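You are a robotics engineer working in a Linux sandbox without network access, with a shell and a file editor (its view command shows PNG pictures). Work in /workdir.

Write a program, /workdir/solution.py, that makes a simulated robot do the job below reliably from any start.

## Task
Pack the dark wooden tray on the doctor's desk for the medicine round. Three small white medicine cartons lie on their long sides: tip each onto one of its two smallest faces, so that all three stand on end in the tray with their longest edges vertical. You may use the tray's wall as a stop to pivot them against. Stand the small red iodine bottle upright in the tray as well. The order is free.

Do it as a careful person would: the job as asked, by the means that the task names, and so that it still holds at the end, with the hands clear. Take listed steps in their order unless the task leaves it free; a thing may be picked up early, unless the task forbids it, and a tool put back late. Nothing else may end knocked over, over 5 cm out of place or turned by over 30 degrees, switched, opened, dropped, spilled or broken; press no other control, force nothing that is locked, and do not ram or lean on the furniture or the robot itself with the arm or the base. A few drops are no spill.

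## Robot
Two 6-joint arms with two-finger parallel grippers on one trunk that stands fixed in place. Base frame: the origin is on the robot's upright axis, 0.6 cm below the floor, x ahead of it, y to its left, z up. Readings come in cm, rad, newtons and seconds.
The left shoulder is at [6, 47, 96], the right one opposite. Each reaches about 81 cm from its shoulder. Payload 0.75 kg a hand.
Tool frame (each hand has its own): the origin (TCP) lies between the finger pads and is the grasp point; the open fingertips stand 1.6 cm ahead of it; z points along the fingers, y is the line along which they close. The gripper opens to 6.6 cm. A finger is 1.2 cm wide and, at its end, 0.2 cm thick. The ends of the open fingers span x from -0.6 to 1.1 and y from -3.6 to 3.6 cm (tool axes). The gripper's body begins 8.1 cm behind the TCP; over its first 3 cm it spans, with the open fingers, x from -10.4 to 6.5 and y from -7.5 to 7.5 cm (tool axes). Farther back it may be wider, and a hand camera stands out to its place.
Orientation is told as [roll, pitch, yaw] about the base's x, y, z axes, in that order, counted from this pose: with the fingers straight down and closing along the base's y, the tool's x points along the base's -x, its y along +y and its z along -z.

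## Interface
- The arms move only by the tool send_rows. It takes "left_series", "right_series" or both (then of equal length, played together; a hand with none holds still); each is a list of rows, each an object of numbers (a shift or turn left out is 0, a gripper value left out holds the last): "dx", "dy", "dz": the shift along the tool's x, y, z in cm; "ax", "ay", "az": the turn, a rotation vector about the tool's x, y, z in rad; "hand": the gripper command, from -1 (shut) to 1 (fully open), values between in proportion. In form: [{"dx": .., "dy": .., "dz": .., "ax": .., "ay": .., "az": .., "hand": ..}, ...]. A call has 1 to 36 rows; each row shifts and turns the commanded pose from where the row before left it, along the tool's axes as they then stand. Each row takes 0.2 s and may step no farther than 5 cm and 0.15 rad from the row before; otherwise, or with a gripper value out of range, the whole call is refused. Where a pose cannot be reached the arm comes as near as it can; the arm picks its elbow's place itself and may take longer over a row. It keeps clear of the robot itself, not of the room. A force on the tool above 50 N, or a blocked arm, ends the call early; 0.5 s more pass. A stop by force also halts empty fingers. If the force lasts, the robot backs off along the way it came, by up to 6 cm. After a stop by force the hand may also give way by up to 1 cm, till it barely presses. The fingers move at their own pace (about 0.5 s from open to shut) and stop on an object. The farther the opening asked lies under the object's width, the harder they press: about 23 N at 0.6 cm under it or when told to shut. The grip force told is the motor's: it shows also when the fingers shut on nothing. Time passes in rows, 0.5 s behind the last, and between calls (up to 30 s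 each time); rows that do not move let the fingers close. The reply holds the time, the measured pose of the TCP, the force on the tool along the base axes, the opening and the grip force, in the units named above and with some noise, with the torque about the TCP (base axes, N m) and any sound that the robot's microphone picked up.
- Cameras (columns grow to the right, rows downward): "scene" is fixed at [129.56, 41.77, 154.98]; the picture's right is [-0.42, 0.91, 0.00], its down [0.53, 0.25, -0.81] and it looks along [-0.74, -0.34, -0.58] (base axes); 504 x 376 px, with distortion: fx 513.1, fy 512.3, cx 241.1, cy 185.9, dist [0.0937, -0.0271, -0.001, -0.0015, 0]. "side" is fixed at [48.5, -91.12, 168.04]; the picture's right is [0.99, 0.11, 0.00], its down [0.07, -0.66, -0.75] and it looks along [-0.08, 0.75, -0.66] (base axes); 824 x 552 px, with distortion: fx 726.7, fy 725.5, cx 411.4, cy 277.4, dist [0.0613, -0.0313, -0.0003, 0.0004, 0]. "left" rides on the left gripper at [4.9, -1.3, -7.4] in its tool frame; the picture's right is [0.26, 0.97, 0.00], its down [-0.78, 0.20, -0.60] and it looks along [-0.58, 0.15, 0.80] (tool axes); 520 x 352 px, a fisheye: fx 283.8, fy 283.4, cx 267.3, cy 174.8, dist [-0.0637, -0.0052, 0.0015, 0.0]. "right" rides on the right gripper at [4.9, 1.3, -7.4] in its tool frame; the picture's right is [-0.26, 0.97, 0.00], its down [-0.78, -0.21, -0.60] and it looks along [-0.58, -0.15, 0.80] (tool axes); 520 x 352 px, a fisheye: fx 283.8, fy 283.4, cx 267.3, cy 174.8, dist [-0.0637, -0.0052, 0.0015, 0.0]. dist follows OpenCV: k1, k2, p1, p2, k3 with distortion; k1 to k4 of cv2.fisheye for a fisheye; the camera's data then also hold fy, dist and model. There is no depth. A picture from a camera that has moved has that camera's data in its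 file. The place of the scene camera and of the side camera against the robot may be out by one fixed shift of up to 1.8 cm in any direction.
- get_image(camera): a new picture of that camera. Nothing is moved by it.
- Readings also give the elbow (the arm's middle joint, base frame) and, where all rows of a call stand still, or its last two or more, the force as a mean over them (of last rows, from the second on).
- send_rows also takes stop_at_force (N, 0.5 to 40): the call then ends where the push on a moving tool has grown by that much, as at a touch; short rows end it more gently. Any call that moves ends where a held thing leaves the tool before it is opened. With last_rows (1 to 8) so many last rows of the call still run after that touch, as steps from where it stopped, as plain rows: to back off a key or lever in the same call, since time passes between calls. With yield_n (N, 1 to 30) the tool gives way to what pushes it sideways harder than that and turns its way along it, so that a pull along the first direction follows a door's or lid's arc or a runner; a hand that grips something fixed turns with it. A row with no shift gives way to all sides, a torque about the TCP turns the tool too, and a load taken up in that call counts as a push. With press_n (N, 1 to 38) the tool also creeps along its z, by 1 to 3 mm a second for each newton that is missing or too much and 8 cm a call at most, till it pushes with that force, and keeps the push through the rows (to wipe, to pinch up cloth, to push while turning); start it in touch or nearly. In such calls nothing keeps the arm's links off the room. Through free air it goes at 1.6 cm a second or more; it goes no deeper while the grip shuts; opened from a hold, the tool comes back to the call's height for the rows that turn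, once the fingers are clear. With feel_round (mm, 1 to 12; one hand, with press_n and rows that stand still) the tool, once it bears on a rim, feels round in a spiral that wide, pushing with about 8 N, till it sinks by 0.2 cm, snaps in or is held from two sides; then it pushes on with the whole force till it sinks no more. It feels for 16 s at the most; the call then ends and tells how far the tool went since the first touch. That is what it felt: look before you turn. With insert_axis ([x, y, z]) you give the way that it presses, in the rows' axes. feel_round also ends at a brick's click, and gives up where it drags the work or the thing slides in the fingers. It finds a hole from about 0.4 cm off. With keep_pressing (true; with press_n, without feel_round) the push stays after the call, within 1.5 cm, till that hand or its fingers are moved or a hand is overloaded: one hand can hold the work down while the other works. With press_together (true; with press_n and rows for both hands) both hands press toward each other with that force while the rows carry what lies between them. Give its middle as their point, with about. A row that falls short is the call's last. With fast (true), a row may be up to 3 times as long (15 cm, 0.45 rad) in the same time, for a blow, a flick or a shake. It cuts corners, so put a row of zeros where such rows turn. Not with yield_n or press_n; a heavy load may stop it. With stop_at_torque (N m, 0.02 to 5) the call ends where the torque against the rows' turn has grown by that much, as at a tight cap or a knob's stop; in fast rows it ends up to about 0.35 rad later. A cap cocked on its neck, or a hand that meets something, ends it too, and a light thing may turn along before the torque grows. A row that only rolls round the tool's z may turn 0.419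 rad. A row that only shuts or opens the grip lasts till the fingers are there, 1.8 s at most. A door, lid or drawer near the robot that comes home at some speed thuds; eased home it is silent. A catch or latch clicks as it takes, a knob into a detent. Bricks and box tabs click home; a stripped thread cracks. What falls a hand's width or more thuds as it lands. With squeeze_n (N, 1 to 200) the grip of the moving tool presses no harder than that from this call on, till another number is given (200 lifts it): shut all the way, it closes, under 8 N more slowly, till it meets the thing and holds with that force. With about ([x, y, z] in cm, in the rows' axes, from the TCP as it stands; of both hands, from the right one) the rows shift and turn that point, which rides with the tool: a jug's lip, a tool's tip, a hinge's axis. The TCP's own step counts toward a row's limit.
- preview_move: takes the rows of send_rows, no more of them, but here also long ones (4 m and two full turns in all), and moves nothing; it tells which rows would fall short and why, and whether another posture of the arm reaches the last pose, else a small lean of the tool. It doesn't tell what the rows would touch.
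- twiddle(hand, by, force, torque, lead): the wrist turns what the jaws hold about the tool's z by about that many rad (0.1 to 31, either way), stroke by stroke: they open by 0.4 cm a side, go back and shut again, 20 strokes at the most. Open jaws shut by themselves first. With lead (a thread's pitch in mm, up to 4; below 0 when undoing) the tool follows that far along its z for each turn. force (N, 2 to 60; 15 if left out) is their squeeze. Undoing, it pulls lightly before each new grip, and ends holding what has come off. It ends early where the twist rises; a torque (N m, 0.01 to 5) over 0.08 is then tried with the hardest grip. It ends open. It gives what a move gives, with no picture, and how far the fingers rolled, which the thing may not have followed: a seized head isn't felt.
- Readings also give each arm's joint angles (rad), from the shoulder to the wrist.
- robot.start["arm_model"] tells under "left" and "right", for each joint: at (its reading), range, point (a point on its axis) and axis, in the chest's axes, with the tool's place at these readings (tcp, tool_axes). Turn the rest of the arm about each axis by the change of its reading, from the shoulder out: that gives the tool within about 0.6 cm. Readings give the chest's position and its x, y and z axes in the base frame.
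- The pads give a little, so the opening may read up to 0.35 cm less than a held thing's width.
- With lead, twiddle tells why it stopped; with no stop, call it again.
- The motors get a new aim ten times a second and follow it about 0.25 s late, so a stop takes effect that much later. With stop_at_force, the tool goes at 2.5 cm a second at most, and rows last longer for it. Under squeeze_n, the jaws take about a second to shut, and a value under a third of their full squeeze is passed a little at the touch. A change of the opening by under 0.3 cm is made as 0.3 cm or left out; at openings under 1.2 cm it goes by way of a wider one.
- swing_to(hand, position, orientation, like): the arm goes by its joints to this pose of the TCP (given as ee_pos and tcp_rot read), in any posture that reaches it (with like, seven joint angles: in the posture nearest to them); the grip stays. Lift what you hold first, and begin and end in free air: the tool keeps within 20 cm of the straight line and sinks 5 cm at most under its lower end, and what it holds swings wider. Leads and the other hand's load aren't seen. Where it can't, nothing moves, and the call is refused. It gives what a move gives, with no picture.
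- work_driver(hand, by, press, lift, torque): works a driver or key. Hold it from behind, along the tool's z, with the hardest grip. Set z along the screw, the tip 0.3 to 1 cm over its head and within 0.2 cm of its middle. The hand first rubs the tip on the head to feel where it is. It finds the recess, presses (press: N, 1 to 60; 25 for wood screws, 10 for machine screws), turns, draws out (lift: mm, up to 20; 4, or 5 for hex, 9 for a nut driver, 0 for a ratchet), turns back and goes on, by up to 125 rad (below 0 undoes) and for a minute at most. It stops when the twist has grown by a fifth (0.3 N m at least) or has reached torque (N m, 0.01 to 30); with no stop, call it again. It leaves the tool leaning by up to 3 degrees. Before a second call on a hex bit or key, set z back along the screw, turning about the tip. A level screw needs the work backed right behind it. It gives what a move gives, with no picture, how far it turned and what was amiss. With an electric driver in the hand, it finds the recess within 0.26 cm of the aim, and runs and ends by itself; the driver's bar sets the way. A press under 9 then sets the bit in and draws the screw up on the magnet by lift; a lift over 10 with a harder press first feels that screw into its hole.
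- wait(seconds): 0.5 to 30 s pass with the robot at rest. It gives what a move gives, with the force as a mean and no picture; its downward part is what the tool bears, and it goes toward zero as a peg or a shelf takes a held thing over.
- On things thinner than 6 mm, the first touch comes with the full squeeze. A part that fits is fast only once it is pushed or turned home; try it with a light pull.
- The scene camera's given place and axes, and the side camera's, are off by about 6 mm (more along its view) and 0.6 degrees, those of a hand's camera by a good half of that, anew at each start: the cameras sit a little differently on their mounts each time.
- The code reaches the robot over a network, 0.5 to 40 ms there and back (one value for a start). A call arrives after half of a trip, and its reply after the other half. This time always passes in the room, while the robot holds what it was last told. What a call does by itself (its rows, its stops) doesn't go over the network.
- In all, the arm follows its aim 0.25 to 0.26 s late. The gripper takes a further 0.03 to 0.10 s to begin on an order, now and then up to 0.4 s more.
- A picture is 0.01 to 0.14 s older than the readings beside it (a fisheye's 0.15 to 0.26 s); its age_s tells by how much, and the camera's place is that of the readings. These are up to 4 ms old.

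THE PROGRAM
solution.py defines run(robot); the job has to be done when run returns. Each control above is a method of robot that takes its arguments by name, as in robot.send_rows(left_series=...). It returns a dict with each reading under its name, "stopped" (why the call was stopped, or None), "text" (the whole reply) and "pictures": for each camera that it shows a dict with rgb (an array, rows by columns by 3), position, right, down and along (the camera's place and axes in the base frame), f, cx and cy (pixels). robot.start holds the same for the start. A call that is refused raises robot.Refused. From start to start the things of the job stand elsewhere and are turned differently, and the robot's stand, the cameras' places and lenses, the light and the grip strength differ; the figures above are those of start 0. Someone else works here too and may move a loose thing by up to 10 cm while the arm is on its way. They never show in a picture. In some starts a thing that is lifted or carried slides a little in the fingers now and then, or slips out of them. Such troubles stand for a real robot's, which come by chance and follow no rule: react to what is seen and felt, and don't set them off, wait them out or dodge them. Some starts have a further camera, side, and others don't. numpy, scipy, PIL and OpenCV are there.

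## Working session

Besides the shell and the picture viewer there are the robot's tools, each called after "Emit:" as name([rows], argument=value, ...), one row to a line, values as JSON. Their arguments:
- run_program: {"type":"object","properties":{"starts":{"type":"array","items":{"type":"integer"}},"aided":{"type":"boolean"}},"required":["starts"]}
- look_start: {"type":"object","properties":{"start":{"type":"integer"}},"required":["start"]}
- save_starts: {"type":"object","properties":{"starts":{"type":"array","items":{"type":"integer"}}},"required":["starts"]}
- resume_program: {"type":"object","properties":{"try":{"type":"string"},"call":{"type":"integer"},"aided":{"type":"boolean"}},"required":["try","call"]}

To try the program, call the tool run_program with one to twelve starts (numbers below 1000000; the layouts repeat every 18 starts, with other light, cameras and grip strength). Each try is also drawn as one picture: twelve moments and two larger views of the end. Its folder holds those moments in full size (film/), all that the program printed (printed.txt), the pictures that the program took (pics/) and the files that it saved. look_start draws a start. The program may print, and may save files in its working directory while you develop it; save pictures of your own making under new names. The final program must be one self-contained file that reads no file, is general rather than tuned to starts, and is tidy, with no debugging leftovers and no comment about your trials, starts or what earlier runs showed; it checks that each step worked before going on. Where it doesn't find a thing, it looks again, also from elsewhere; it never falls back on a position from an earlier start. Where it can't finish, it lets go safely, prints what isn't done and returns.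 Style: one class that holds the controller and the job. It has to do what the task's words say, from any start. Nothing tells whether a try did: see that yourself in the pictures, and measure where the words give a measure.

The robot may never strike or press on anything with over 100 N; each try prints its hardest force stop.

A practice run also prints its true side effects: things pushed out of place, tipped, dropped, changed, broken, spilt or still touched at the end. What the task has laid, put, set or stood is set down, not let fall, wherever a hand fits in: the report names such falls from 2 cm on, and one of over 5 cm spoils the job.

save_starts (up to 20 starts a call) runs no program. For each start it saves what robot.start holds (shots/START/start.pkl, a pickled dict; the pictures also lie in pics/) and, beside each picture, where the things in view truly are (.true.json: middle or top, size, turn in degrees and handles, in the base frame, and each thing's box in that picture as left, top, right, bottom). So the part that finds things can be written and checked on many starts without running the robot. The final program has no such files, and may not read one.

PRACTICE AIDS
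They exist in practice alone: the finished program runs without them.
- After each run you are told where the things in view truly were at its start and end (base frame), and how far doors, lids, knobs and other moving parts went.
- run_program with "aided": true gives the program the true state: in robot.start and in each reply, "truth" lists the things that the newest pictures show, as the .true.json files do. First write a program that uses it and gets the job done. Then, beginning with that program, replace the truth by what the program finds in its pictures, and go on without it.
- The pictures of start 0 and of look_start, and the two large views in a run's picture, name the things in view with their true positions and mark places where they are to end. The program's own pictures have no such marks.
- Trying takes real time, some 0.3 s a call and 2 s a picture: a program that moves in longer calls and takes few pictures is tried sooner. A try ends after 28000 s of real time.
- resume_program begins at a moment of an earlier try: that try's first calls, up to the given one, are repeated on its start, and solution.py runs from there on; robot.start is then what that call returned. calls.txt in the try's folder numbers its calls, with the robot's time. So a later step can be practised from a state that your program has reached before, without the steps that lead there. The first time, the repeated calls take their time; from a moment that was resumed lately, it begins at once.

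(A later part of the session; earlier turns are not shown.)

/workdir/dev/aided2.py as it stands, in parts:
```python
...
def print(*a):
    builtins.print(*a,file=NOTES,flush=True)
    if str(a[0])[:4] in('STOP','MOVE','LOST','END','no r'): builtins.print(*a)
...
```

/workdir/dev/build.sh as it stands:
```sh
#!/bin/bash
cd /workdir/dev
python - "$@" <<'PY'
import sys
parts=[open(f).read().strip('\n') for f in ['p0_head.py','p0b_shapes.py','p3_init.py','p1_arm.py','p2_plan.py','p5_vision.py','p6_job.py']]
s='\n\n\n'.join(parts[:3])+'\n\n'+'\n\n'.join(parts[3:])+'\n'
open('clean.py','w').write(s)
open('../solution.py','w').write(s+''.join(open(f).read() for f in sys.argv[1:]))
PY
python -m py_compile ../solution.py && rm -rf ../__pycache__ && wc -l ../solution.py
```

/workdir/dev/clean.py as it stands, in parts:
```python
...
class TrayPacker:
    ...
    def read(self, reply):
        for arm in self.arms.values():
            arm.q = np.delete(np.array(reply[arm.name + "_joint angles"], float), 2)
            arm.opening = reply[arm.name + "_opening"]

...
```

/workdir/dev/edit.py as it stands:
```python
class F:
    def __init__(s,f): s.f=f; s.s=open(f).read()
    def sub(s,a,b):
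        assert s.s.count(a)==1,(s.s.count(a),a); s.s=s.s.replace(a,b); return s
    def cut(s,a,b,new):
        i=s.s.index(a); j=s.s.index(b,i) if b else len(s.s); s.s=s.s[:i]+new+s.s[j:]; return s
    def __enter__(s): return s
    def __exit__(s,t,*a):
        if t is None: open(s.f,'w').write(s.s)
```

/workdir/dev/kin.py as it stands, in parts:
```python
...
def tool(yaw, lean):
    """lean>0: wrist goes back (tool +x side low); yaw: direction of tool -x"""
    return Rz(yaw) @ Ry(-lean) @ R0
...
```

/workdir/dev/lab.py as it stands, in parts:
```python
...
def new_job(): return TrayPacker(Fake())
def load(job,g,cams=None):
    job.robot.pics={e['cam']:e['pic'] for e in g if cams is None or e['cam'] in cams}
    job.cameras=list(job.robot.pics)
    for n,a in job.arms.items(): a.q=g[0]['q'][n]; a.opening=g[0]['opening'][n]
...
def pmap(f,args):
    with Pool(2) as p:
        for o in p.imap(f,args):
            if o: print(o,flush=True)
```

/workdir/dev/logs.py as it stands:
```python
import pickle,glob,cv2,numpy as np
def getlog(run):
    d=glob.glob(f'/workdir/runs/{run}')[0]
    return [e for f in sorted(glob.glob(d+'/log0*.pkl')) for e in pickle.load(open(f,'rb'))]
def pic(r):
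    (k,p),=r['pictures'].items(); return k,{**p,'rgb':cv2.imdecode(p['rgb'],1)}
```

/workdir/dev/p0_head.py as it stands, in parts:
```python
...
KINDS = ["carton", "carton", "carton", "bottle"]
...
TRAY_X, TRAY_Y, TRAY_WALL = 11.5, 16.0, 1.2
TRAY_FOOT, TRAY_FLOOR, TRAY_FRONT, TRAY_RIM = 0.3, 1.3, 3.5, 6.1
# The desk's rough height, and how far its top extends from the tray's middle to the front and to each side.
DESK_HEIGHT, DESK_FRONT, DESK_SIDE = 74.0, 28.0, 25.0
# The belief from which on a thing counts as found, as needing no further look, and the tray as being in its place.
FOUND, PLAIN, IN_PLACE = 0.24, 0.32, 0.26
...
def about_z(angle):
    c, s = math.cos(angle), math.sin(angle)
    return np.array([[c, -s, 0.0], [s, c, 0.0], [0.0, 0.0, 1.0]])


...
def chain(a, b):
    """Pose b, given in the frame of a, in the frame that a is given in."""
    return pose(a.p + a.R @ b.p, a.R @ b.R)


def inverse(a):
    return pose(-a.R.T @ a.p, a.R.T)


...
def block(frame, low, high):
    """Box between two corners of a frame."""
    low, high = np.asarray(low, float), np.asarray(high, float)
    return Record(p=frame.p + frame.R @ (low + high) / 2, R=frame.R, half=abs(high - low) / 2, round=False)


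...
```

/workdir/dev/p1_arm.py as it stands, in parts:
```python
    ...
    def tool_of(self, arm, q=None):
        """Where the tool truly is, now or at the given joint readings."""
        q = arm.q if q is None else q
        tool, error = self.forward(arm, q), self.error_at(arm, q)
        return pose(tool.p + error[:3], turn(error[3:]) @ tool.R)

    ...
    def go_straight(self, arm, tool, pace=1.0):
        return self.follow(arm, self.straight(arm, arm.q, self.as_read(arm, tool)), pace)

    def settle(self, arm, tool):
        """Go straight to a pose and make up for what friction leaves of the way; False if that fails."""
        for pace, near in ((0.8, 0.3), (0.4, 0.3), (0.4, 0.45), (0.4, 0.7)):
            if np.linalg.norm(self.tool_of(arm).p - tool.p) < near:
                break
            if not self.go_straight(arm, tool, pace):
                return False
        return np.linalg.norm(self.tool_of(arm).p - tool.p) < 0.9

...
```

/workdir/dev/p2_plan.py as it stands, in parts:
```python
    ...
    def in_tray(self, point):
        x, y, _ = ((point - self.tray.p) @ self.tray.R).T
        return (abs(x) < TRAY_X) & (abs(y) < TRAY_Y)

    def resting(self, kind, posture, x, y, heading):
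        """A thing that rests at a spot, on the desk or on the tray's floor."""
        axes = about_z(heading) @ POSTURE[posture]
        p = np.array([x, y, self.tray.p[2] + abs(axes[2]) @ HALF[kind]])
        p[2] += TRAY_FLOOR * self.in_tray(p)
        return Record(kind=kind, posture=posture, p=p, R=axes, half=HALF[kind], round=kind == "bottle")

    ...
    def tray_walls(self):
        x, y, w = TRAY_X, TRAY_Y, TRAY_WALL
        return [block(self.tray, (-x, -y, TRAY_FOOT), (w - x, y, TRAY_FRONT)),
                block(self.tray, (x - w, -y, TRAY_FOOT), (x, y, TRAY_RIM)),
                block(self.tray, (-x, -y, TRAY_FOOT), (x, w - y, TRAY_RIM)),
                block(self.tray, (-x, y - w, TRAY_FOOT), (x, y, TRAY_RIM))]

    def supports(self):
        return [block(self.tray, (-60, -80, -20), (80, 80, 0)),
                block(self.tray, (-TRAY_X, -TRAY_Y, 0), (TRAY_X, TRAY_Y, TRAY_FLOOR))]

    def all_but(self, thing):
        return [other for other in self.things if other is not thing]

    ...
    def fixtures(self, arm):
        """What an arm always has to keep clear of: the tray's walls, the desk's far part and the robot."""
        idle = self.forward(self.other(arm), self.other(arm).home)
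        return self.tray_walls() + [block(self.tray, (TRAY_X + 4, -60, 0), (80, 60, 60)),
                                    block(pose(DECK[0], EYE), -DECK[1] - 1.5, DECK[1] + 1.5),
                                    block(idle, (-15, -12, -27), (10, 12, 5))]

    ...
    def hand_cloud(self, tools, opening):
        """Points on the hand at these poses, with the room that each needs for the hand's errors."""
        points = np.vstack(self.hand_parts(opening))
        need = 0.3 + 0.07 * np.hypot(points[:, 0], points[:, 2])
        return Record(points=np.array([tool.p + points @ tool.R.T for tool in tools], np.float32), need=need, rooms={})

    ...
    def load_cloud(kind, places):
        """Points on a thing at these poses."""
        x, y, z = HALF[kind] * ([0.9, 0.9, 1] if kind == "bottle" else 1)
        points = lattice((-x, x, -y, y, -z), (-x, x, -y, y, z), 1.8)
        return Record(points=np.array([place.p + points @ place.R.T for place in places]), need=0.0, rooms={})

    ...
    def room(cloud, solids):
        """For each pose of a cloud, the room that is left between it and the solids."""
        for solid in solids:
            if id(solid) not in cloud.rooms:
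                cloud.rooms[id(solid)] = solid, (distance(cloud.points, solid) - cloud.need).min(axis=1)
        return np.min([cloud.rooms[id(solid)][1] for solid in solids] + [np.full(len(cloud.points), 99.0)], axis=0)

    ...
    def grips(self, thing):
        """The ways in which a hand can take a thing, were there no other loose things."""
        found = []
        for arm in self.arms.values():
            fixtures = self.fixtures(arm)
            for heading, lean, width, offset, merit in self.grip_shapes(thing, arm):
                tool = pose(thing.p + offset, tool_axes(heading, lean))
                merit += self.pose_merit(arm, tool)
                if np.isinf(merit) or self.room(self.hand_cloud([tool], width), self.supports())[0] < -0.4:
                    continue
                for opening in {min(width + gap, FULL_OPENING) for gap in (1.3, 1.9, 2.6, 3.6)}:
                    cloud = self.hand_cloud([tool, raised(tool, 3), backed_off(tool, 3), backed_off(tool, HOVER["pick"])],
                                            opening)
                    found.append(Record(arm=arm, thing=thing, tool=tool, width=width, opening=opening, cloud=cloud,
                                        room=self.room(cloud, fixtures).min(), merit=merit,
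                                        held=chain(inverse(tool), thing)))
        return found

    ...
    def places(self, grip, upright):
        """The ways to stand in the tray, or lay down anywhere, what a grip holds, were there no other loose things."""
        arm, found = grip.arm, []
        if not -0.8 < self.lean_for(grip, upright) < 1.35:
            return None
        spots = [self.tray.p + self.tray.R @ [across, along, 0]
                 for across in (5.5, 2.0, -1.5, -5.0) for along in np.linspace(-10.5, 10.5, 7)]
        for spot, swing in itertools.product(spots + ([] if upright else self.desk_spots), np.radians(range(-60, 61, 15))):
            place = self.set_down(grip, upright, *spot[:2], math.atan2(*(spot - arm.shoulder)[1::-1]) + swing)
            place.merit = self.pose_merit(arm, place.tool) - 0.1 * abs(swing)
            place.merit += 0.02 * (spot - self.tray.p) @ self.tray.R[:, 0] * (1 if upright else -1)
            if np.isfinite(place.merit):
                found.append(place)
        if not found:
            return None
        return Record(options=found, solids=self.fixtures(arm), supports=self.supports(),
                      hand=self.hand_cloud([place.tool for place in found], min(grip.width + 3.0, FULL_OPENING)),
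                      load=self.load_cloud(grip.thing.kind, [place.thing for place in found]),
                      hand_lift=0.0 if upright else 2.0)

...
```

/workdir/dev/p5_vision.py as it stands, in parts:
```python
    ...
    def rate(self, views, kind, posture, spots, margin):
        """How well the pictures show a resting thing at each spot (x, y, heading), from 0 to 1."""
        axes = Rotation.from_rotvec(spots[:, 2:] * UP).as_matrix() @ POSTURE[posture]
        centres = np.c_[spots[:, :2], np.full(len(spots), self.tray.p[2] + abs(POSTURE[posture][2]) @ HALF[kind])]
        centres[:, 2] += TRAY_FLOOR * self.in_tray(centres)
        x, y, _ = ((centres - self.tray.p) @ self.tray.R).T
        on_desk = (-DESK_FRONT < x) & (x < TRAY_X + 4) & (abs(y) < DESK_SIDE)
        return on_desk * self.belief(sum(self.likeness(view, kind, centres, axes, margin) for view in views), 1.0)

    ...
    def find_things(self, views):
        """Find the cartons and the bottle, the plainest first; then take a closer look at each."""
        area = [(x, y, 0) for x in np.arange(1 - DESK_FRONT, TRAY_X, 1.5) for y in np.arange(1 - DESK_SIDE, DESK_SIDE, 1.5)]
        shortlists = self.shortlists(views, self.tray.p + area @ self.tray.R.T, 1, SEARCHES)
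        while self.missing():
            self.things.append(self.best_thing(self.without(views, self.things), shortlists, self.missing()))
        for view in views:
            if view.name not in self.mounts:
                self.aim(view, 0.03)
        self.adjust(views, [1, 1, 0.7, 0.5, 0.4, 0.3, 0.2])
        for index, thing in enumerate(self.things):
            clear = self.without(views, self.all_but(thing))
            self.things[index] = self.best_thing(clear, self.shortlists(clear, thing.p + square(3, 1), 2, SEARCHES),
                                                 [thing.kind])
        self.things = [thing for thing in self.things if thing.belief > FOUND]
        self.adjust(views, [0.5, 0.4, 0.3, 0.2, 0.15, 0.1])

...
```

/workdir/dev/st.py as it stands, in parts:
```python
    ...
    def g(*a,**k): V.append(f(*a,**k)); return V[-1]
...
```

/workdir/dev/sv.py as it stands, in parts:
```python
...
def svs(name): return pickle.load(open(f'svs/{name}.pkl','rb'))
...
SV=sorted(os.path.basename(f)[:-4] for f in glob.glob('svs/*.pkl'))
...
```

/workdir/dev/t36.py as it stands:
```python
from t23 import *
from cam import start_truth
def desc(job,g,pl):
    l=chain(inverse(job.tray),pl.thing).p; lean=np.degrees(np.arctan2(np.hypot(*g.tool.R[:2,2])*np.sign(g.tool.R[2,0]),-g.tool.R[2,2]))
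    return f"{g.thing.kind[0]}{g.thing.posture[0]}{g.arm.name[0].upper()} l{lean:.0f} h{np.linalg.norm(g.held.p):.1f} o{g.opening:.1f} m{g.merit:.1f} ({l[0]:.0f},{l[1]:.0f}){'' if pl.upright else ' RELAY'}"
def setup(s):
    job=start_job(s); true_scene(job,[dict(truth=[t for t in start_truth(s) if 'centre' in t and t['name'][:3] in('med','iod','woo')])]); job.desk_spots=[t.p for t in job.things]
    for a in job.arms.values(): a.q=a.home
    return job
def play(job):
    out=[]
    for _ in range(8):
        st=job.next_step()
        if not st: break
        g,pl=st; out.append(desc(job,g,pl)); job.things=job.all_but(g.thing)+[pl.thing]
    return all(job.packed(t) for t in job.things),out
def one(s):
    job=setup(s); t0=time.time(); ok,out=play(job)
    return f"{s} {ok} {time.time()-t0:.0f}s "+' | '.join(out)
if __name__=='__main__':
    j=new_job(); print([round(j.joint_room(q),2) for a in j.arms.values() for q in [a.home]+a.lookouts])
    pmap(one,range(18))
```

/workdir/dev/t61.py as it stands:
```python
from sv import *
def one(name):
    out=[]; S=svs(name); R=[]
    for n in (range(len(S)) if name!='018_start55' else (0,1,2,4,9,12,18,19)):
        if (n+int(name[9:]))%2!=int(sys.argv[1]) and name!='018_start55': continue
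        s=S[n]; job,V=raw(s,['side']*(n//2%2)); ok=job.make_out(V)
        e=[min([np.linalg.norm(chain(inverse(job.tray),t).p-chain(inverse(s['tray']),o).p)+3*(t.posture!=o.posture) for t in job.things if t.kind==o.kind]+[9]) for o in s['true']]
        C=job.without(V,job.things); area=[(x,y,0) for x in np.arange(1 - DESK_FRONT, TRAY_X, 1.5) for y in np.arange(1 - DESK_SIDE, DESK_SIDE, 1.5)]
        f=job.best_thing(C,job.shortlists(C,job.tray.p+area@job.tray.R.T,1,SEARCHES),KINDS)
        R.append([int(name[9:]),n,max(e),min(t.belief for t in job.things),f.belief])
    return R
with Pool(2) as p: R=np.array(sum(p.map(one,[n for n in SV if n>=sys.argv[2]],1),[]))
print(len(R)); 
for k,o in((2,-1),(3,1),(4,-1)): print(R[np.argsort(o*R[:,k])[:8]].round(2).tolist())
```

Emit:
run_program(starts=[64,65,66,67,68,69], aided=true)

```text
start 64: the program ran to its end; ended at 375 s after 240 calls; force stops 0; side effects: none; picture: runs/020_start64/film.png
truly, at the start (base frame, cm): medicine box middle [33.0, -13.5, 76.6], turned 171.0 degrees; wooden tray middle [56.9, -0.9, 77.2], turned -95.0 degrees; medicine box middle [33.4, -4.0, 76.6], turned -93.0 degrees; medicine box middle [38.6, 10.5, 76.6], turned 173.0 degrees; iodine bottle middle [34.3, 23.2, 78.3], turned 88.0 degrees; wooden tray top [56.9, -0.9, 75.4], turned -95.0 degrees; mouse mat middle [58.3, -0.4, 74.2], turned -165.0 degrees
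truly, at the end (base frame, cm): medicine box middle [62.6, -1.3, 79.2], turned -19.0 degrees; wooden tray middle [57.0, -0.9, 77.2], turned -95.0 degrees; medicine box middle [55.0, -8.5, 79.2], turned 161.0 degrees; medicine box middle [52.0, -0.9, 79.2], turned 161.0 degrees; iodine bottle middle [56.4, 5.9, 79.6], turned 169.0 degrees; wooden tray top [57.0, -0.9, 75.4], turned -95.0 degrees
truly, parts that move: desk upper drawer slides from 0 (shut) to 330 (open) mm: 0 at the start, 0 to 0 on the way, 0 at the end; keyboard nine key slides from 0 (shut) to 2 (open) mm: -0 at the start, -0 to -0 on the way, -0 at the end; keyboard eight key slides from 0 (shut) to 2 (open) mm: -0 at the start, -0 to -0 on the way, -0 at the end; keyboard six key slides from 0 (shut) to 2 (open) mm: -0 at the start, -0 to -0 on the way, -0 at the end; keyboard five key slides from 0 (shut) to 2 (open) mm: -0 at the start, -0 to -0 on the way, -0 at the end; keyboard seven key slides from 0 (shut) to 2 (open) mm: -0 at the start, -0 to -0 on the way, -0 at the end; keyboard three key slides from 0 (shut) to 2 (open) mm: -0 at the start, -0 to -0 on the way, -0 at the end; keyboard four key slides from 0 (shut) to 2 (open) mm: -0 at the start, -0 to -0 on the way, -0 at the end
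!test drop 1 0.55
!slid [ 0.2 -0.2  2.7] [  4.8 -10.1 -10.2]
All three cartons and the bottle stand in the tray.

start 65: the program ran to its end; ended at 568 s after 350 calls; force stops 1, the hardest at 50 N; side effects: none; picture: runs/020_start65/film.png
truly, at the start (base frame, cm): medicine box middle [28.3, -18.5, 76.6], turned 16.0 degrees; wooden tray middle [51.7, -5.4, 77.3], turned -94.0 degrees; medicine box middle [33.6, -6.1, 76.6], turned 74.0 degrees; medicine box middle [27.9, 0.8, 76.6], turned 96.0 degrees; iodine bottle middle [36.7, 18.3, 78.3], turned -70.0 degrees; wooden tray top [51.7, -5.4, 75.4], turned -94.0 degrees; keyboard six key middle [67.9, 5.7, 75.8], slid to -0.0 (shut 0.0, open 0.2); keyboard nine key middle [67.7, 3.6, 75.9], slid to -0.0 (shut 0.0, open 0.2); keyboard three key middle [68.1, 7.8, 75.7], slid to -0.0 (shut 0.0, open 0.2)
truly, at the end (base frame, cm): medicine box middle [56.8, -5.8, 79.3], turned 154.0 degrees; wooden tray middle [51.7, -5.4, 77.3], turned -94.0 degrees; medicine box middle [46.4, -11.7, 79.3], turned -26.0 degrees; medicine box middle [57.1, -12.5, 79.3], turned -26.0 degrees; iodine bottle middle [47.3, 5.2, 79.6], turned -94.0 degrees; wooden tray top [51.7, -5.4, 75.4], turned -94.0 degrees
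truly, parts that move: keyboard six key slides from 0 (shut) to 2 (open) mm: -0 at the start, -0 to -0 on the way, -0 at the end; keyboard nine key slides from 0 (shut) to 2 (open) mm: -0 at the start, -0 to -0 on the way, -0 at the end; keyboard three key slides from 0 (shut) to 2 (open) mm: -0 at the start, -0 to -0 on the way, -0 at the end; desk upper drawer slides from 0 (shut) to 330 (open) mm: 0 at the start, 0 to 0 on the way, 0 at the end; keyboard eight key slides from 0 (shut) to 2 (open) mm: -0 at the start, -0 to -0 on the way, -0 at the end; keyboard five key slides from 0 (shut) to 2 (open) mm: -0 at the start, -0 to -0 on the way, -0 at the end; keyboard seven key slides from 0 (shut) to 2 (open) mm: -0 at the start, -0 to -0 on the way, -0 at the end; keyboard two key slides from 0 (shut) to 2 (open) mm: -0 at the start, -0 to -0 on the way, -0 at the end
!test drop 2 0.35
A carton slipped out of the fingers.
!relay 0s carton flat left held [0.7 0.0 0.3] open 6.6 endlean 20 m 0.0 room 0.8 [-24.2   4.4] head -95
!relay 0s carton flat left held [0.8 0.1 0.5] open 6.6 endlean 19 m 0.0 room 0.8 [-24.2   4.4] head -95
!stop stopped in row 1 (left hand): the force on the tool passed its limit at 50 N (the readings are from after the stop); the commanded pose is now the measured one [ 1.0 -4.0  1.0 -1.0  3.0  2.0]
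!pick failed 6.59
All three cartons and the bottle stand in the tray.

start 66: the program ran to its end; ended at 453 s after 276 calls; force stops 0; side effects: none; picture: runs/020_start66/film.png
truly, at the start (base frame, cm): medicine box middle [32.4, -12.3, 77.2], turned 64.0 degrees; wooden tray middle [49.8, -2.0, 77.9], turned -91.0 degrees; medicine box middle [27.9, -1.4, 77.2], turned -162.0 degrees; medicine box middle [28.2, 7.1, 77.2], turned 108.0 degrees; iodine bottle middle [29.6, 18.1, 79.0], turned -51.0 degrees; wooden tray top [49.8, -2.0, 76.0], turned -91.0 degrees; mouse mat middle [51.1, -1.3, 74.9], turned -161.0 degrees; keyboard three key middle [65.4, 12.1, 76.4], slid to -0.0 (shut 0.0, open 0.2); keyboard six key middle [65.3, 10.0, 76.5], slid to -0.0 (shut 0.0, open 0.2); keyboard nine key middle [65.2, 8.0, 76.6], slid to -0.0 (shut 0.0, open 0.2); desk upper drawer middle [40.9, 7.2, 60.0], slid to 0.0 (shut 0.0, open 33.0); keyboard two key middle [67.5, 12.1, 76.4], slid to -0.0 (shut 0.0, open 0.2); keyboard five key middle [67.4, 10.0, 76.5], slid to -0.0 (shut 0.0, open 0.2); keyboard eight key middle [67.3, 7.9, 76.6], slid to -0.0 (shut 0.0, open 0.2); pen middle [67.6, 19.9, 75.2], turned 179.0 degrees; keyboard one key middle [69.6, 12.0, 76.4], slid to -0.0 (shut 0.0, open 0.2)
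truly, at the end (base frame, cm): medicine box middle [44.9, -5.1, 79.9], turned -20.0 degrees; wooden tray middle [49.8, -2.0, 77.9], turned -91.0 degrees; medicine box middle [55.4, 4.6, 79.9], turned -20.0 degrees; medicine box middle [55.2, -5.3, 79.9], turned -20.0 degrees; iodine bottle middle [45.1, 4.8, 80.3], turned -1.0 degrees; wooden tray top [49.8, -2.0, 76.0], turned -91.0 degrees
truly, parts that move: keyboard three key slides from 0 (shut) to 2 (open) mm: -0 at the start, -0 to -0 on the way, -0 at the end; keyboard six key slides from 0 (shut) to 2 (open) mm: -0 at the start, -0 to -0 on the way, -0 at the end; keyboard nine key slides from 0 (shut) to 2 (open) mm: -0 at the start, -0 to -0 on the way, -0 at the end; desk upper drawer slides from 0 (shut) to 330 (open) mm: 0 at the start, 0 to 0 on the way, 0 at the end; keyboard two key slides from 0 (shut) to 2 (open) mm: -0 at the start, -0 to -0 on the way, -0 at the end; keyboard five key slides from 0 (shut) to 2 (open) mm: -0 at the start, -0 to -0 on the way, -0 at the end; keyboard eight key slides from 0 (shut) to 2 (open) mm: -0 at the start, -0 to -0 on the way, -0 at the end; keyboard one key slides from 0 (shut) to 2 (open) mm: -0 at the start, -0 to -0 on the way, -0 at the end
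!test drop 1 0.35
A carton slipped out of the fingers.
All three cartons and the bottle stand in the tray.

start 67: the program ran to its end; ended at 457 s after 280 calls; force stops 0; side effects: none; picture: runs/020_start67/film.png
truly, at the start (base frame, cm): medicine box middle [37.4, -21.5, 77.2], turned -163.0 degrees; wooden tray middle [58.7, -1.2, 77.8], turned -94.0 degrees; medicine box middle [34.6, -1.1, 77.2], turned 86.0 degrees; medicine box middle [38.4, 7.6, 77.2], turned 160.0 degrees; iodine bottle middle [51.0, 20.2, 78.9], turned -102.0 degrees; wooden tray top [58.7, -1.2, 76.0], turned -94.0 degrees; mouse mat middle [60.0, -0.7, 74.8], turned -164.0 degrees
truly, at the end (base frame, cm): medicine box middle [57.0, -7.8, 79.8], turned 161.0 degrees; wooden tray middle [58.7, -1.2, 77.8], turned -94.0 degrees; medicine box middle [53.8, -1.0, 79.8], turned 161.0 degrees; medicine box middle [61.1, 2.1, 79.8], turned 161.0 degrees; iodine bottle middle [54.4, 6.1, 80.2], turned -77.0 degrees; wooden tray top [58.7, -1.2, 76.0], turned -94.0 degrees
truly, parts that move: desk upper drawer slides from 0 (shut) to 330 (open) mm: 0 at the start, 0 to 0 on the way, 0 at the end; keyboard nine key slides from 0 (shut) to 2 (open) mm: -0 at the start, -0 to -0 on the way, -0 at the end; keyboard six key slides from 0 (shut) to 2 (open) mm: -0 at the start, -0 to -0 on the way, -0 at the end; keyboard three key slides from 0 (shut) to 2 (open) mm: -0 at the start, -0 to -0 on the way, -0 at the end; keyboard eight key slides from 0 (shut) to 2 (open) mm: -0 at the start, -0 to -0 on the way, -0 at the end; keyboard five key slides from 0 (shut) to 2 (open) mm: -0 at the start, -0 to -0 on the way, -0 at the end; desk lower drawer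 slides from 0 (shut) to 330 (open) mm: 0 at the start, 0 to 0 on the way, 0 at the end; keyboard two key slides from 0 (shut) to 2 (open) mm: -0 at the start, -0 to -0 on the way, -0 at the end
!test drop 0 0.35
A carton slipped out of the fingers.
All three cartons and the bottle stand in the tray.

start 68: the program ran to its end; ended at 433 s after 265 calls; force stops 0; side effects: none; picture: runs/020_start68/film.png
truly, at the start (base frame, cm): medicine box middle [30.0, -16.2, 76.2], turned 96.0 degrees; wooden tray middle [52.3, -4.1, 76.9], turned -96.0 degrees; medicine box middle [30.3, -3.2, 76.2], turned 21.0 degrees; medicine box middle [34.2, 7.5, 76.2], turned -84.0 degrees; iodine bottle middle [30.6, 17.7, 78.0], turned -9.0 degrees; wooden tray top [52.3, -4.1, 75.1], turned -96.0 degrees; mouse mat middle [53.6, -3.6, 73.9], turned -166.0 degrees
truly, at the end (base frame, cm): medicine box middle [54.7, -0.7, 78.9], turned -21.0 degrees; wooden tray middle [52.3, -4.0, 76.9], turned -96.0 degrees; medicine box middle [46.9, -6.7, 78.9], turned 159.0 degrees; medicine box middle [57.1, -11.6, 78.9], turned 159.0 degrees; iodine bottle middle [48.2, 3.6, 79.3], turned 45.0 degrees; wooden tray top [52.3, -4.0, 75.1], turned -96.0 degrees
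truly, parts that move: desk upper drawer slides from 0 (shut) to 330 (open) mm: 0 at the start, 0 to 0 on the way, 0 at the end; keyboard nine key slides from 0 (shut) to 2 (open) mm: -0 at the start, -0 to -0 on the way, -0 at the end; keyboard six key slides from 0 (shut) to 2 (open) mm: -0 at the start, -0 to -0 on the way, -0 at the end; keyboard three key slides from 0 (shut) to 2 (open) mm: -0 at the start, -0 to -0 on the way, -0 at the end; keyboard eight key slides from 0 (shut) to 2 (open) mm: -0 at the start, -0 to -0 on the way, -0 at the end; keyboard five key slides from 0 (shut) to 2 (open) mm: -0 at the start, -0 to -0 on the way, -0 at the end; keyboard two key slides from 0 (shut) to 2 (open) mm: -0 at the start, -0 to -0 on the way, -0 at the end; keyboard seven key slides from 0 (shut) to 2 (open) mm: -0 at the start, -0 to -0 on the way, -0 at the end
!test drop 0 0.7
A carton slipped out of the fingers.
All three cartons and the bottle stand in the tray.

start 69: the program ran to its end; ended at 428 s after 271 calls; force stops 0; side effects: none; picture: runs/020_start69/film.png
truly, at the start (base frame, cm): medicine box middle [37.3, -20.9, 76.2], turned -137.0 degrees; wooden tray middle [56.0, -3.7, 76.8], turned -93.0 degrees; medicine box middle [38.6, -10.2, 76.2], turned -96.0 degrees; medicine box middle [34.5, -1.2, 76.2], turned -1.0 degrees; iodine bottle middle [39.0, 12.7, 77.9], turned 103.0 degrees; wooden tray top [56.0, -3.7, 75.0], turned -93.0 degrees; mouse mat middle [57.4, -3.2, 73.8], turned -163.0 degrees
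truly, at the end (base frame, cm): medicine box middle [61.2, -10.8, 78.8], turned -17.0 degrees; wooden tray middle [56.0, -3.7, 76.8], turned -93.0 degrees; medicine box middle [58.3, -0.3, 78.8], turned 163.0 degrees; medicine box middle [51.0, -6.9, 78.8], turned -17.0 degrees; iodine bottle middle [51.4, 3.6, 79.2], turned 86.0 degrees; wooden tray top [56.0, -3.7, 75.0], turned -93.0 degrees
truly, parts that move: desk upper drawer slides from 0 (shut) to 330 (open) mm: 0 at the start, 0 to 0 on the way, 0 at the end; keyboard nine key slides from 0 (shut) to 2 (open) mm: -0 at the start, -0 to -0 on the way, -0 at the end; keyboard six key slides from 0 (shut) to 2 (open) mm: -0 at the start, -0 to -0 on the way, -0 at the end; keyboard eight key slides from 0 (shut) to 2 (open) mm: -0 at the start, -0 to -0 on the way, -0 at the end; keyboard three key slides from 0 (shut) to 2 (open) mm: -0 at the start, -0 to -0 on the way, -0 at the end; keyboard five key slides from 0 (shut) to 2 (open) mm: -0 at the start, -0 to -0 on the way, -0 at the end; keyboard seven key slides from 0 (shut) to 2 (open) mm: -0 at the start, -0 to -0 on the way, -0 at the end; keyboard two key slides from 0 (shut) to 2 (open) mm: -0 at the start, -0 to -0 on the way, -0 at the end
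!test drop 2 0.55
A carton slipped out of the fingers.
All three cartons and the bottle stand in the tray.
```

```bash
cd /workdir/dev; grep -A52 'test drop' ../runs/020_start65/notes.txt | grep -v 'carton end\|bottle end' | cut -c1-140; python - <<'E'
from logs import *
L=getlog('020_start65')
j=[i for i,(n,k,r) in enumerate(L) if n=='send_rows' and r['stopped']][0]
for i,(n,k,r) in enumerate(L):
    if n=='send_rows' and j-12<i<j+3:
        s=[x for x in('left','right') if x+'_series' in k][0]; print(i,len(k[s+'_series']),r[s+'_ee_pos'],r[s+'_opening'],r[s+'_ft_force'],r[s+'_joint angles'],(r['stopped'] or '')[30:60])
P=[pic(r) for n,k,r in L[:j] if n=='get_image'][-4:]
ims=[cv2.resize(p['rgb'],(660,450)) for k,p in P]
cv2.imwrite('../v/a.png',np.vstack([np.hstack(ims[i:i+2]) for i in(0,2)])[...,::-1])
E
```

```text
[140] !test drop 2 0.35
[162] survey 11s [51.9 -5.5 74.0]
[162]      carton flat [-17.5   3.9] bel 0.58 err [-0.1 -0.1 -0.0] tilt 90 h 3.0 foot 0.0
[168]   track 4 by [-0.0  0.0  0.4] 0.3 bel 0.01 0.00 0.02 0.04 err [-0.1 -0.0  0.2] tilt 0 h 8.5 foot 0.0
[169]     settle [ 0.0 -0.0 -0.0] 0.3
[171]     settle [-0.2 -0.0 -0.1] 0.4
[175]   track 4 by [-0.1  0.1 -0.0] 0.0 bel 0.01 -0.00 0.03 0.02 err [-0.1 -0.1  0.2] tilt 0 h 8.5 foot 0.0
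[175]     settle [-0.2  0.1 -0.2] 0.6
[176]     settle [-0.1 -0.2 -0.0] 0.7
[177]   shut 3.67
[181]   slide [-0.0  0.0  0.1] [ 0.1 -0.3 -0.0]
[187]   slide [ 0.0 -0.0  0.1] [-0.3 -0.0 -0.1]
[187]   track 4 by [0.4 0.5 0.1] 1.5 bel 0.03 0.22 0.01 err [ 0.4  0.1 -0.2] tilt 1 h 8.6 foot 4.7
[190]     settle [-0.2  0.0 -0.0] 0.3
[191]     settle [-0.1  0.0 -0.0] 0.4
[197]   lowered [ 0.1 -0.1 -0.3] [-11.6, 10.6, 10.6]
[215] survey 12s [51.9 -5.5 74.0]
[215]      carton flat [-17.5   3.9] bel 0.58 err [-0.1 -0.1 -0.0] tilt 90 h 3.0 foot 0.0
[215] !relay 0s carton flat left held [0.7 0.0 0.3] open 6.6 endlean 20 m 0.0 room 0.8 [-24.2   4.4] head -95
[221]   track 4 by [-0.1 -0.1  0.1] 0.5 bel 0.00 0.00 0.02 0.02 err [-0.1 -0.1  0.0] tilt 90 h 3.0 foot 0.0
[222]     settle [ 0.1 -0.1 -0.2] 0.1
[223]     settle [ 0.0  0.1 -0.1] 0.2
[227]   track 4 by [-0.0 -0.1 -0.0] 0.1 bel 0.05 0.01 0.02 0.04 err [-0.1 -0.1  0.0] tilt 90 h 3.0 foot 0.0
[227]     settle [ 0.0  0.0 -0.1] 0.2
[228]     settle [0.1 0.0 0.2] 0.5
[229]   shut 4.86
[233]   slide [-0.0  0.1  0.1] [ 0.4 -1.2  0.5]
[233] !relay 0s carton flat left held [0.8 0.1 0.5] open 6.6 endlean 19 m 0.0 room 0.8 [-24.2   4.4] head -95
[239]   slide [ 0.0 -0.1  0.0] [-0.1  0.0  0.0]
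[239]   track 4 by [ 0.0  0.0 -0.0] 0.6 bel 0.00 0.02 0.03 err [ 0.0 -0.1  0.1] tilt 91 h 3.2 foot 3.1
[241]     settle [-0.0  0.0 -0.3] 0.2
[242]     settle [-0.0  0.0  0.1] 0.3
[246]   lowered [ 0.0 -0.1  0.6] [-0.2, 4.5, 17.9]
[264] survey 13s [51.8 -5.5 74.0]
[264]      carton flat [-24.1   4.3] bel 0.53 err [-0.1 -0.1 -0.0] tilt 90 h 3.0 foot 0.0
[264] plan 0s carton flat left held [1.0 0.0 1.7] open 6.6 endlean 46 m -0.4 room 2.7 [ 5.5 10.5] head -84
[270]   track 4 by [-0.1 -0.2  0.2] 0.8 bel 0.01 -0.00 0.02 0.03 err [-0.0 -0.1  0.0] tilt 90 h 3.0 foot 0.0
[271]     settle [ 0.2 -0.2  0.0] 0.3
[272]     settle [-0.2  0.0 -0.1] 0.1
[276]   track 4 by [ 0.0 -0.1  0.0] 0.3 bel 0.01 0.00 0.02 0.03 err [-0.0 -0.1  0.0] tilt 90 h 3.0 foot 0.0
[276]     settle [-0.2 -0.1 -0.1] 0.4
[279]     settle [-0.2 -0.3  0.6] 1.2
271 2 [28.62, 2.47, 82.15] 6.57 [2.2, 0.1, 3.4] [0.909, 0.499, 0.0, 1.951, 1.456, 0.497, 1.171] 
272 8 [28.43, 2.66, 78.03] 6.57 [0.8, 0.0, 5.2] [0.913, 0.602, 0.0, 1.957, 1.656, 0.49, 0.939] 
277 5 [28.41, 2.45, 76.23] 6.59 [-10.4, 18.9, 17.1] [0.908, 0.661, 0.0, 1.937, 1.733, 0.517, 0.84] 
278 4 [28.43, 2.43, 76.22] 6.59 [-9.8, 21.4, 22.7] [0.908, 0.663, 0.0, 1.937, 1.733, 0.518, 0.838] 
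279 4 [28.45, 2.47, 76.18] 6.59 [-14.8, 31.1, 31.6] [0.908, 0.663, 0.0, 1.937, 1.73, 0.517, 0.86] 
280 4 [28.31, 2.48, 76.18] 6.35 [-1.0, 3.0, 3.2] [0.908, 0.663, 0.0, 1.937, 1.719, 0.52, 0.869] the force on the tool passed i
281 4 [28.31, 2.49, 76.19] 6.35 [-1.2, 3.7, 2.0] [0.908, 0.663, 0.0, 1.937, 1.719, 0.52, 0.869] 
282 10 [28.72, 2.84, 81.14] 6.59 [6.5, -9.7, -10.2] [0.913, 0.515, 0.0, 1.957, 1.463, 0.475, 1.164] 
```

View /workdir/v/a.png

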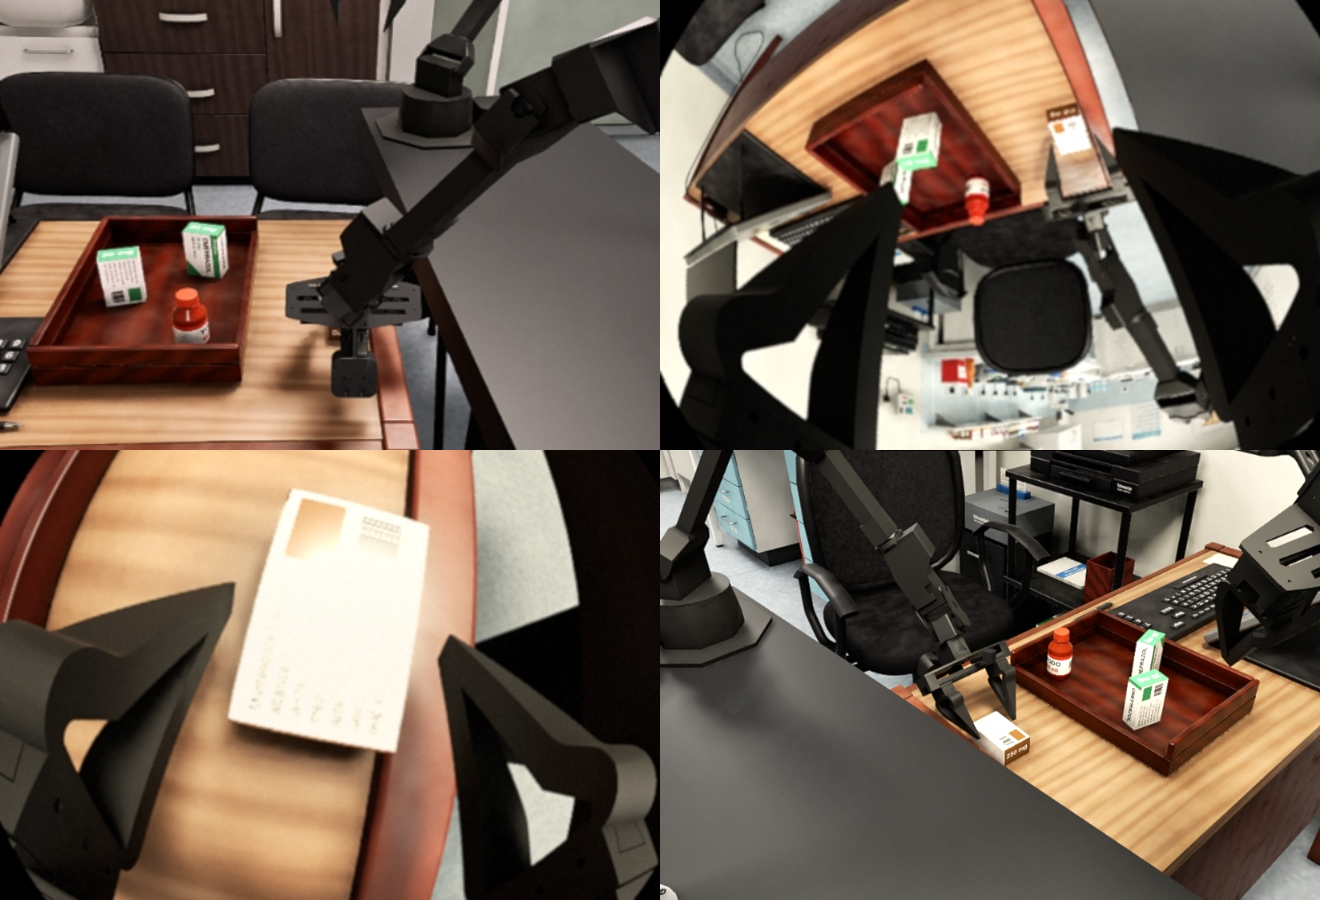

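```bash
cd /workdir/dev; python - <<'E'
import pickle,numpy as np
np.set_printoptions(precision=2,suppress=True,linewidth=200)
A=pickle.load(open('/tmp/lagdata.pkl','rb')); R=[]
for name,an,D in A:
    for p,d in zip(D,D[1:]):
        c=d['J']@(d['C'][-1]-p['C'][-1])
        if not d['held'] and len(d['C'])<=6 and c[2]<-0.25 and p['dz']<-1 and d['z']<90: R.append((c[2],d['dz']))
R=np.array(R); print(len(R),R[np.argsort(-R[:,1])[:14]].T)
E
python - <<'E'
from edit import F
with F('p1_arm.py') as f:
    f.cut('''        """Go straight to a pose and make up''','''        return np.linalg.norm(self.tool_of(arm).p - tool.p) < 0.9''','''        """Go straight to a pose, making up for friction but not pushing on what is in the way; False if that fails."""
        for pace, near in ((0.8, 0.3), (0.4, 0.3), (0.4, 0.45), (0.4, 0.7)):
            before, lag = self.tool_of(arm).p, arm.lag.copy()
            if np.linalg.norm(before - tool.p) < near:
                break
            if not self.go_straight(arm, tool, pace):
                return False
            if self.tool_of(arm).p[2] > before[2] - 0.08 > tool.p[2] + 0.4:
                arm.lag = lag
                break
''')
with F('p0_head.py') as f:
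    f.sub('''# The desk's rough height, and how far its top extends from the tray's middle to the front and to each side.
DESK_HEIGHT, DESK_FRONT, DESK_SIDE = 74.0, 28.0, 25.0
''','''# The desk's rough height, how far it extends from the tray's middle to the front and sides, and its front ledge's height.
DESK_HEIGHT, DESK_FRONT, DESK_SIDE, DESK_LEDGE = 74.0, 28.0, 25.0, 1.0
''')
with F('p2_plan.py') as f:
    f.sub('''    def supports(self):
        return [block(self.tray, (-60, -80, -20), (80, 80, 0)),
''','''    def ledge(self):
        return block(self.tray, (-DESK_FRONT - 2, -30, 0), (-DESK_FRONT + 1.3, 30, DESK_LEDGE))

    def supports(self):
        return [block(self.tray, (-60, -80, -20), (80, 80, 0)), self.ledge(),
''')
    f.sub("self.hand_cloud([tool], width), self.supports())","self.hand_cloud([tool], width + 1.6), self.supports())")
    f.sub("solids=self.fixtures(arm), supports","solids=self.fixtures(arm) + [self.ledge()], supports")
E
```

```text
102 [[-0.39 -0.38 -0.34 -0.45 -0.65 -0.39 -0.41 -0.84 -0.74 -0.36 -0.32 -0.33 -0.28 -0.3 ]
 [-0.14 -0.16 -0.16 -0.21 -0.22 -0.22 -0.23 -0.25 -0.28 -0.28 -0.3  -0.32 -0.33 -0.34]]
```

```bash
cd /workdir/dev; cat > t62.py <<'E'
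from t36 import *
from sv import svs,SV
def gaps(job,t):
    c=job.load_cloud(t.kind,[t]); return min(job.room(c,job.all_but(t))[0],min([job.room(job.load_cloud(o.kind,[o]),[t])[0] for o in job.all_but(t)]+[99])),job.room(c,job.tray_walls())[0],job.room(c,[job.ledge()])[0]
def rand(seed):
    rng=np.random.default_rng(seed); job=setup(seed%18)
    if seed%36<18:
        job.tray.p[:2]=rng.uniform([49.5,-8.5],[59.5,5]); job.tray.R=about_z(rng.uniform(-.13,.13)); job.things=[]
        for k,(a,b) in zip(KINDS,[(-22,-9),(-8,4),(2,16),(11,23)]):
            for _ in range(3000):
                p=job.tray.p+job.tray.R@[rng.uniform(-25,-15 if k=='carton' else -5),rng.uniform(a,b),0]
                t=job.resting(k,'end' if k=='bottle' else 'side',*p[:2],rng.uniform(0,7)); g=gaps(job,t)
                if g[0]>1.5 and g[1]>1 and g[2]>0.05 and not job.in_tray(t.p): break
            job.things.append(t)
        job.desk_spots=[t.p for t in job.things]
    else:
        t=job.things[rng.integers(4)]; p=t.p
        for _ in range(3000):
            t.p=p+rng.uniform(3,10)*about_z(rng.uniform(0,7))[0]; g=gaps(job,t); l=chain(inverse(job.tray),t).p
            if g[0]>.5 and g[1]>.5 and g[2]>0.05 and not job.in_tray(t.p) and l[0]>-26 and abs(l[1])<23: break
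    return job
def one(seed):
    job=rand(seed); g=np.min([gaps(job,t) for t in job.things],0); ok,out=play(job)
    if not ok or len(out)>4: return f"{seed} {ok} {g} "+' | '.join(o[:3]+('*' if 'RELAY' in o else '') for o in out)
if __name__=='__main__':
    print(np.sort([np.min([gaps(j,t) for t in j.things],0) for j in map(setup,range(18))],0).T)
    for n in SV:
        S=svs(n)
        for a,b in zip(S,S[1:]):
            j=new_job(); j.tray=b['tray']; j.things=b['true']
            for t in b['true']:
                d=min(np.linalg.norm(t.p-o.p) for o in a['true'])
                if d>1.5 and not j.in_tray(t.p): print(n,t.kind,round(d,1),np.array(gaps(j,t)))
    pmap(one,range(int(sys.argv[1])))
E
time python t62.py 72
```

```text
[[1.49 1.56 1.85 2.25 2.29 2.59 2.95 3.03 3.18 3.71 3.78 3.81 3.91 4.17 4.27 4.59 5.29 6.38]
 [1.47 1.66 1.66 1.85 2.52 2.71 2.71 2.8  2.88 2.96 3.65 3.77 4.23 4.55 4.7  4.85 4.88 5.42]
 [0.   0.   0.   0.   0.   0.03 0.05 0.31 0.57 0.62 1.14 1.14 1.15 1.18 1.65 1.67 1.71 2.07]]
014_start13 carton 2.0 [ 5.83 11.59 -0.  ]
014_start25 carton 8.3 [14.82  4.43  4.18]
015_start26 bottle 4.3 [3.04 1.05 9.06]
015_start29 carton 6.2 [4.99 1.09 9.55]
015_start3 carton 8.7 [2.12 3.37 4.32]
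015_start43 carton 7.7 [7.93 2.88 5.56]
016_start47 carton 8.8 [4.37 1.9  8.62]
018_start55 carton 6.9 [2.32 1.88 5.01]
018_start56 carton 6.6 [15.81  5.43  5.92]
52 True [4.92 1.17 3.69] csR | csR | beL | csL* | csL
real	6m30.313s
user	12m41.858s
sys	0m3.012s
```

```bash
cd /workdir/dev; python - <<'E'
from edit import F
with F('p5_vision.py') as f:
    f.sub('''        on_desk = (-DESK_FRONT < x) & (x < TRAY_X + 4) & (abs(y) < DESK_SIDE)
        return on_desk * self''','''        likely = np.where((-DESK_FRONT < x) & (x < TRAY_X) & (abs(y) < DESK_SIDE), 1.0, 0.65)
        return likely * self''')
    f.sub("np.arange(1 - DESK_FRONT, TRAY_X, 1.5) for y in np.arange(1 - DESK_SIDE, DESK_SIDE, 1.5)]","np.arange(-35, TRAY_X, 1.5) for y in np.arange(-30, 31, 1.5)]")
with F('t61.py') as f:
    f.sub("np.arange(1 - DESK_FRONT, TRAY_X, 1.5) for y in np.arange(1 - DESK_SIDE, DESK_SIDE, 1.5)]","np.arange(-35, TRAY_X, 1.5) for y in np.arange(-30, 31, 1.5)]")
E
time python t61.py 1 014_start2
```

```text
Still running in the background as job /tmp/bash_jobs.1000/9a1ffc03fec2 (pid 4450).
```

```bash
cd /workdir/dev; ./build.sh; awk 'length>120{print FILENAME": "FNR": "length}' p[0-6]*.py; python -m pyflakes clean.py 2>&1 | head; python - <<'E'
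import re,ast
s=open('clean.py').read()
names=set(re.findall(r'def (\w+)',s))|set(re.findall(r'\b[A-Z][A-Z_]{2,}\b',s))
print([n for n in names if len(re.findall(r'\b'+n+r'\b',s))<2])
print([n.name for n in ast.walk(ast.parse(s)) if isinstance(n,ast.FunctionDef) and not ast.get_docstring(n)])
E
```

```text
1345 ../solution.py
p0_head.py: 60: 122
p0b_shapes.py: 12: 123
p0b_shapes.py: 52: 124
p0b_shapes.py: 55: 131
p0b_shapes.py: 61: 130
p0b_shapes.py: 62: 128
p2_plan.py: 89: 125
p2_plan.py: 109: 126
p2_plan.py: 124: 122
p2_plan.py: 159: 123
p2_plan.py: 229: 126
p2_plan.py: 272: 124
p3_init.py: 12: 122
p5_vision.py: 6: 124
p5_vision.py: 103: 135
p5_vision.py: 118: 125
p5_vision.py: 162: 130
p5_vision.py: 164: 122
p5_vision.py: 174: 123
p5_vision.py: 232: 121
p5_vision.py: 241: 125
p5_vision.py: 306: 125
p5_vision.py: 340: 126
p6_job.py: 31: 126
p6_job.py: 65: 121
p6_job.py: 87: 121
p6_job.py: 110: 123
p6_job.py: 140: 123
python3.13: No module named pyflakes
['INTER_LINEAR', '__init__', 'run']
['about_z', 'about_y', 'pose', 'inverse', 'put', 'raised', 'shapes', 'make_move', 'run', '__init__', 'other', 'read', 'go_straight', 'set_jaws', 'in_tray', 'stands_in_tray', 'fallen', 'tray_walls', 'ledge', 'supports', 'all_but', 'loads', 'adjust', 'belief_in', 'undone', 'equations', 'pixels', 'score', 'score', 'score']
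```

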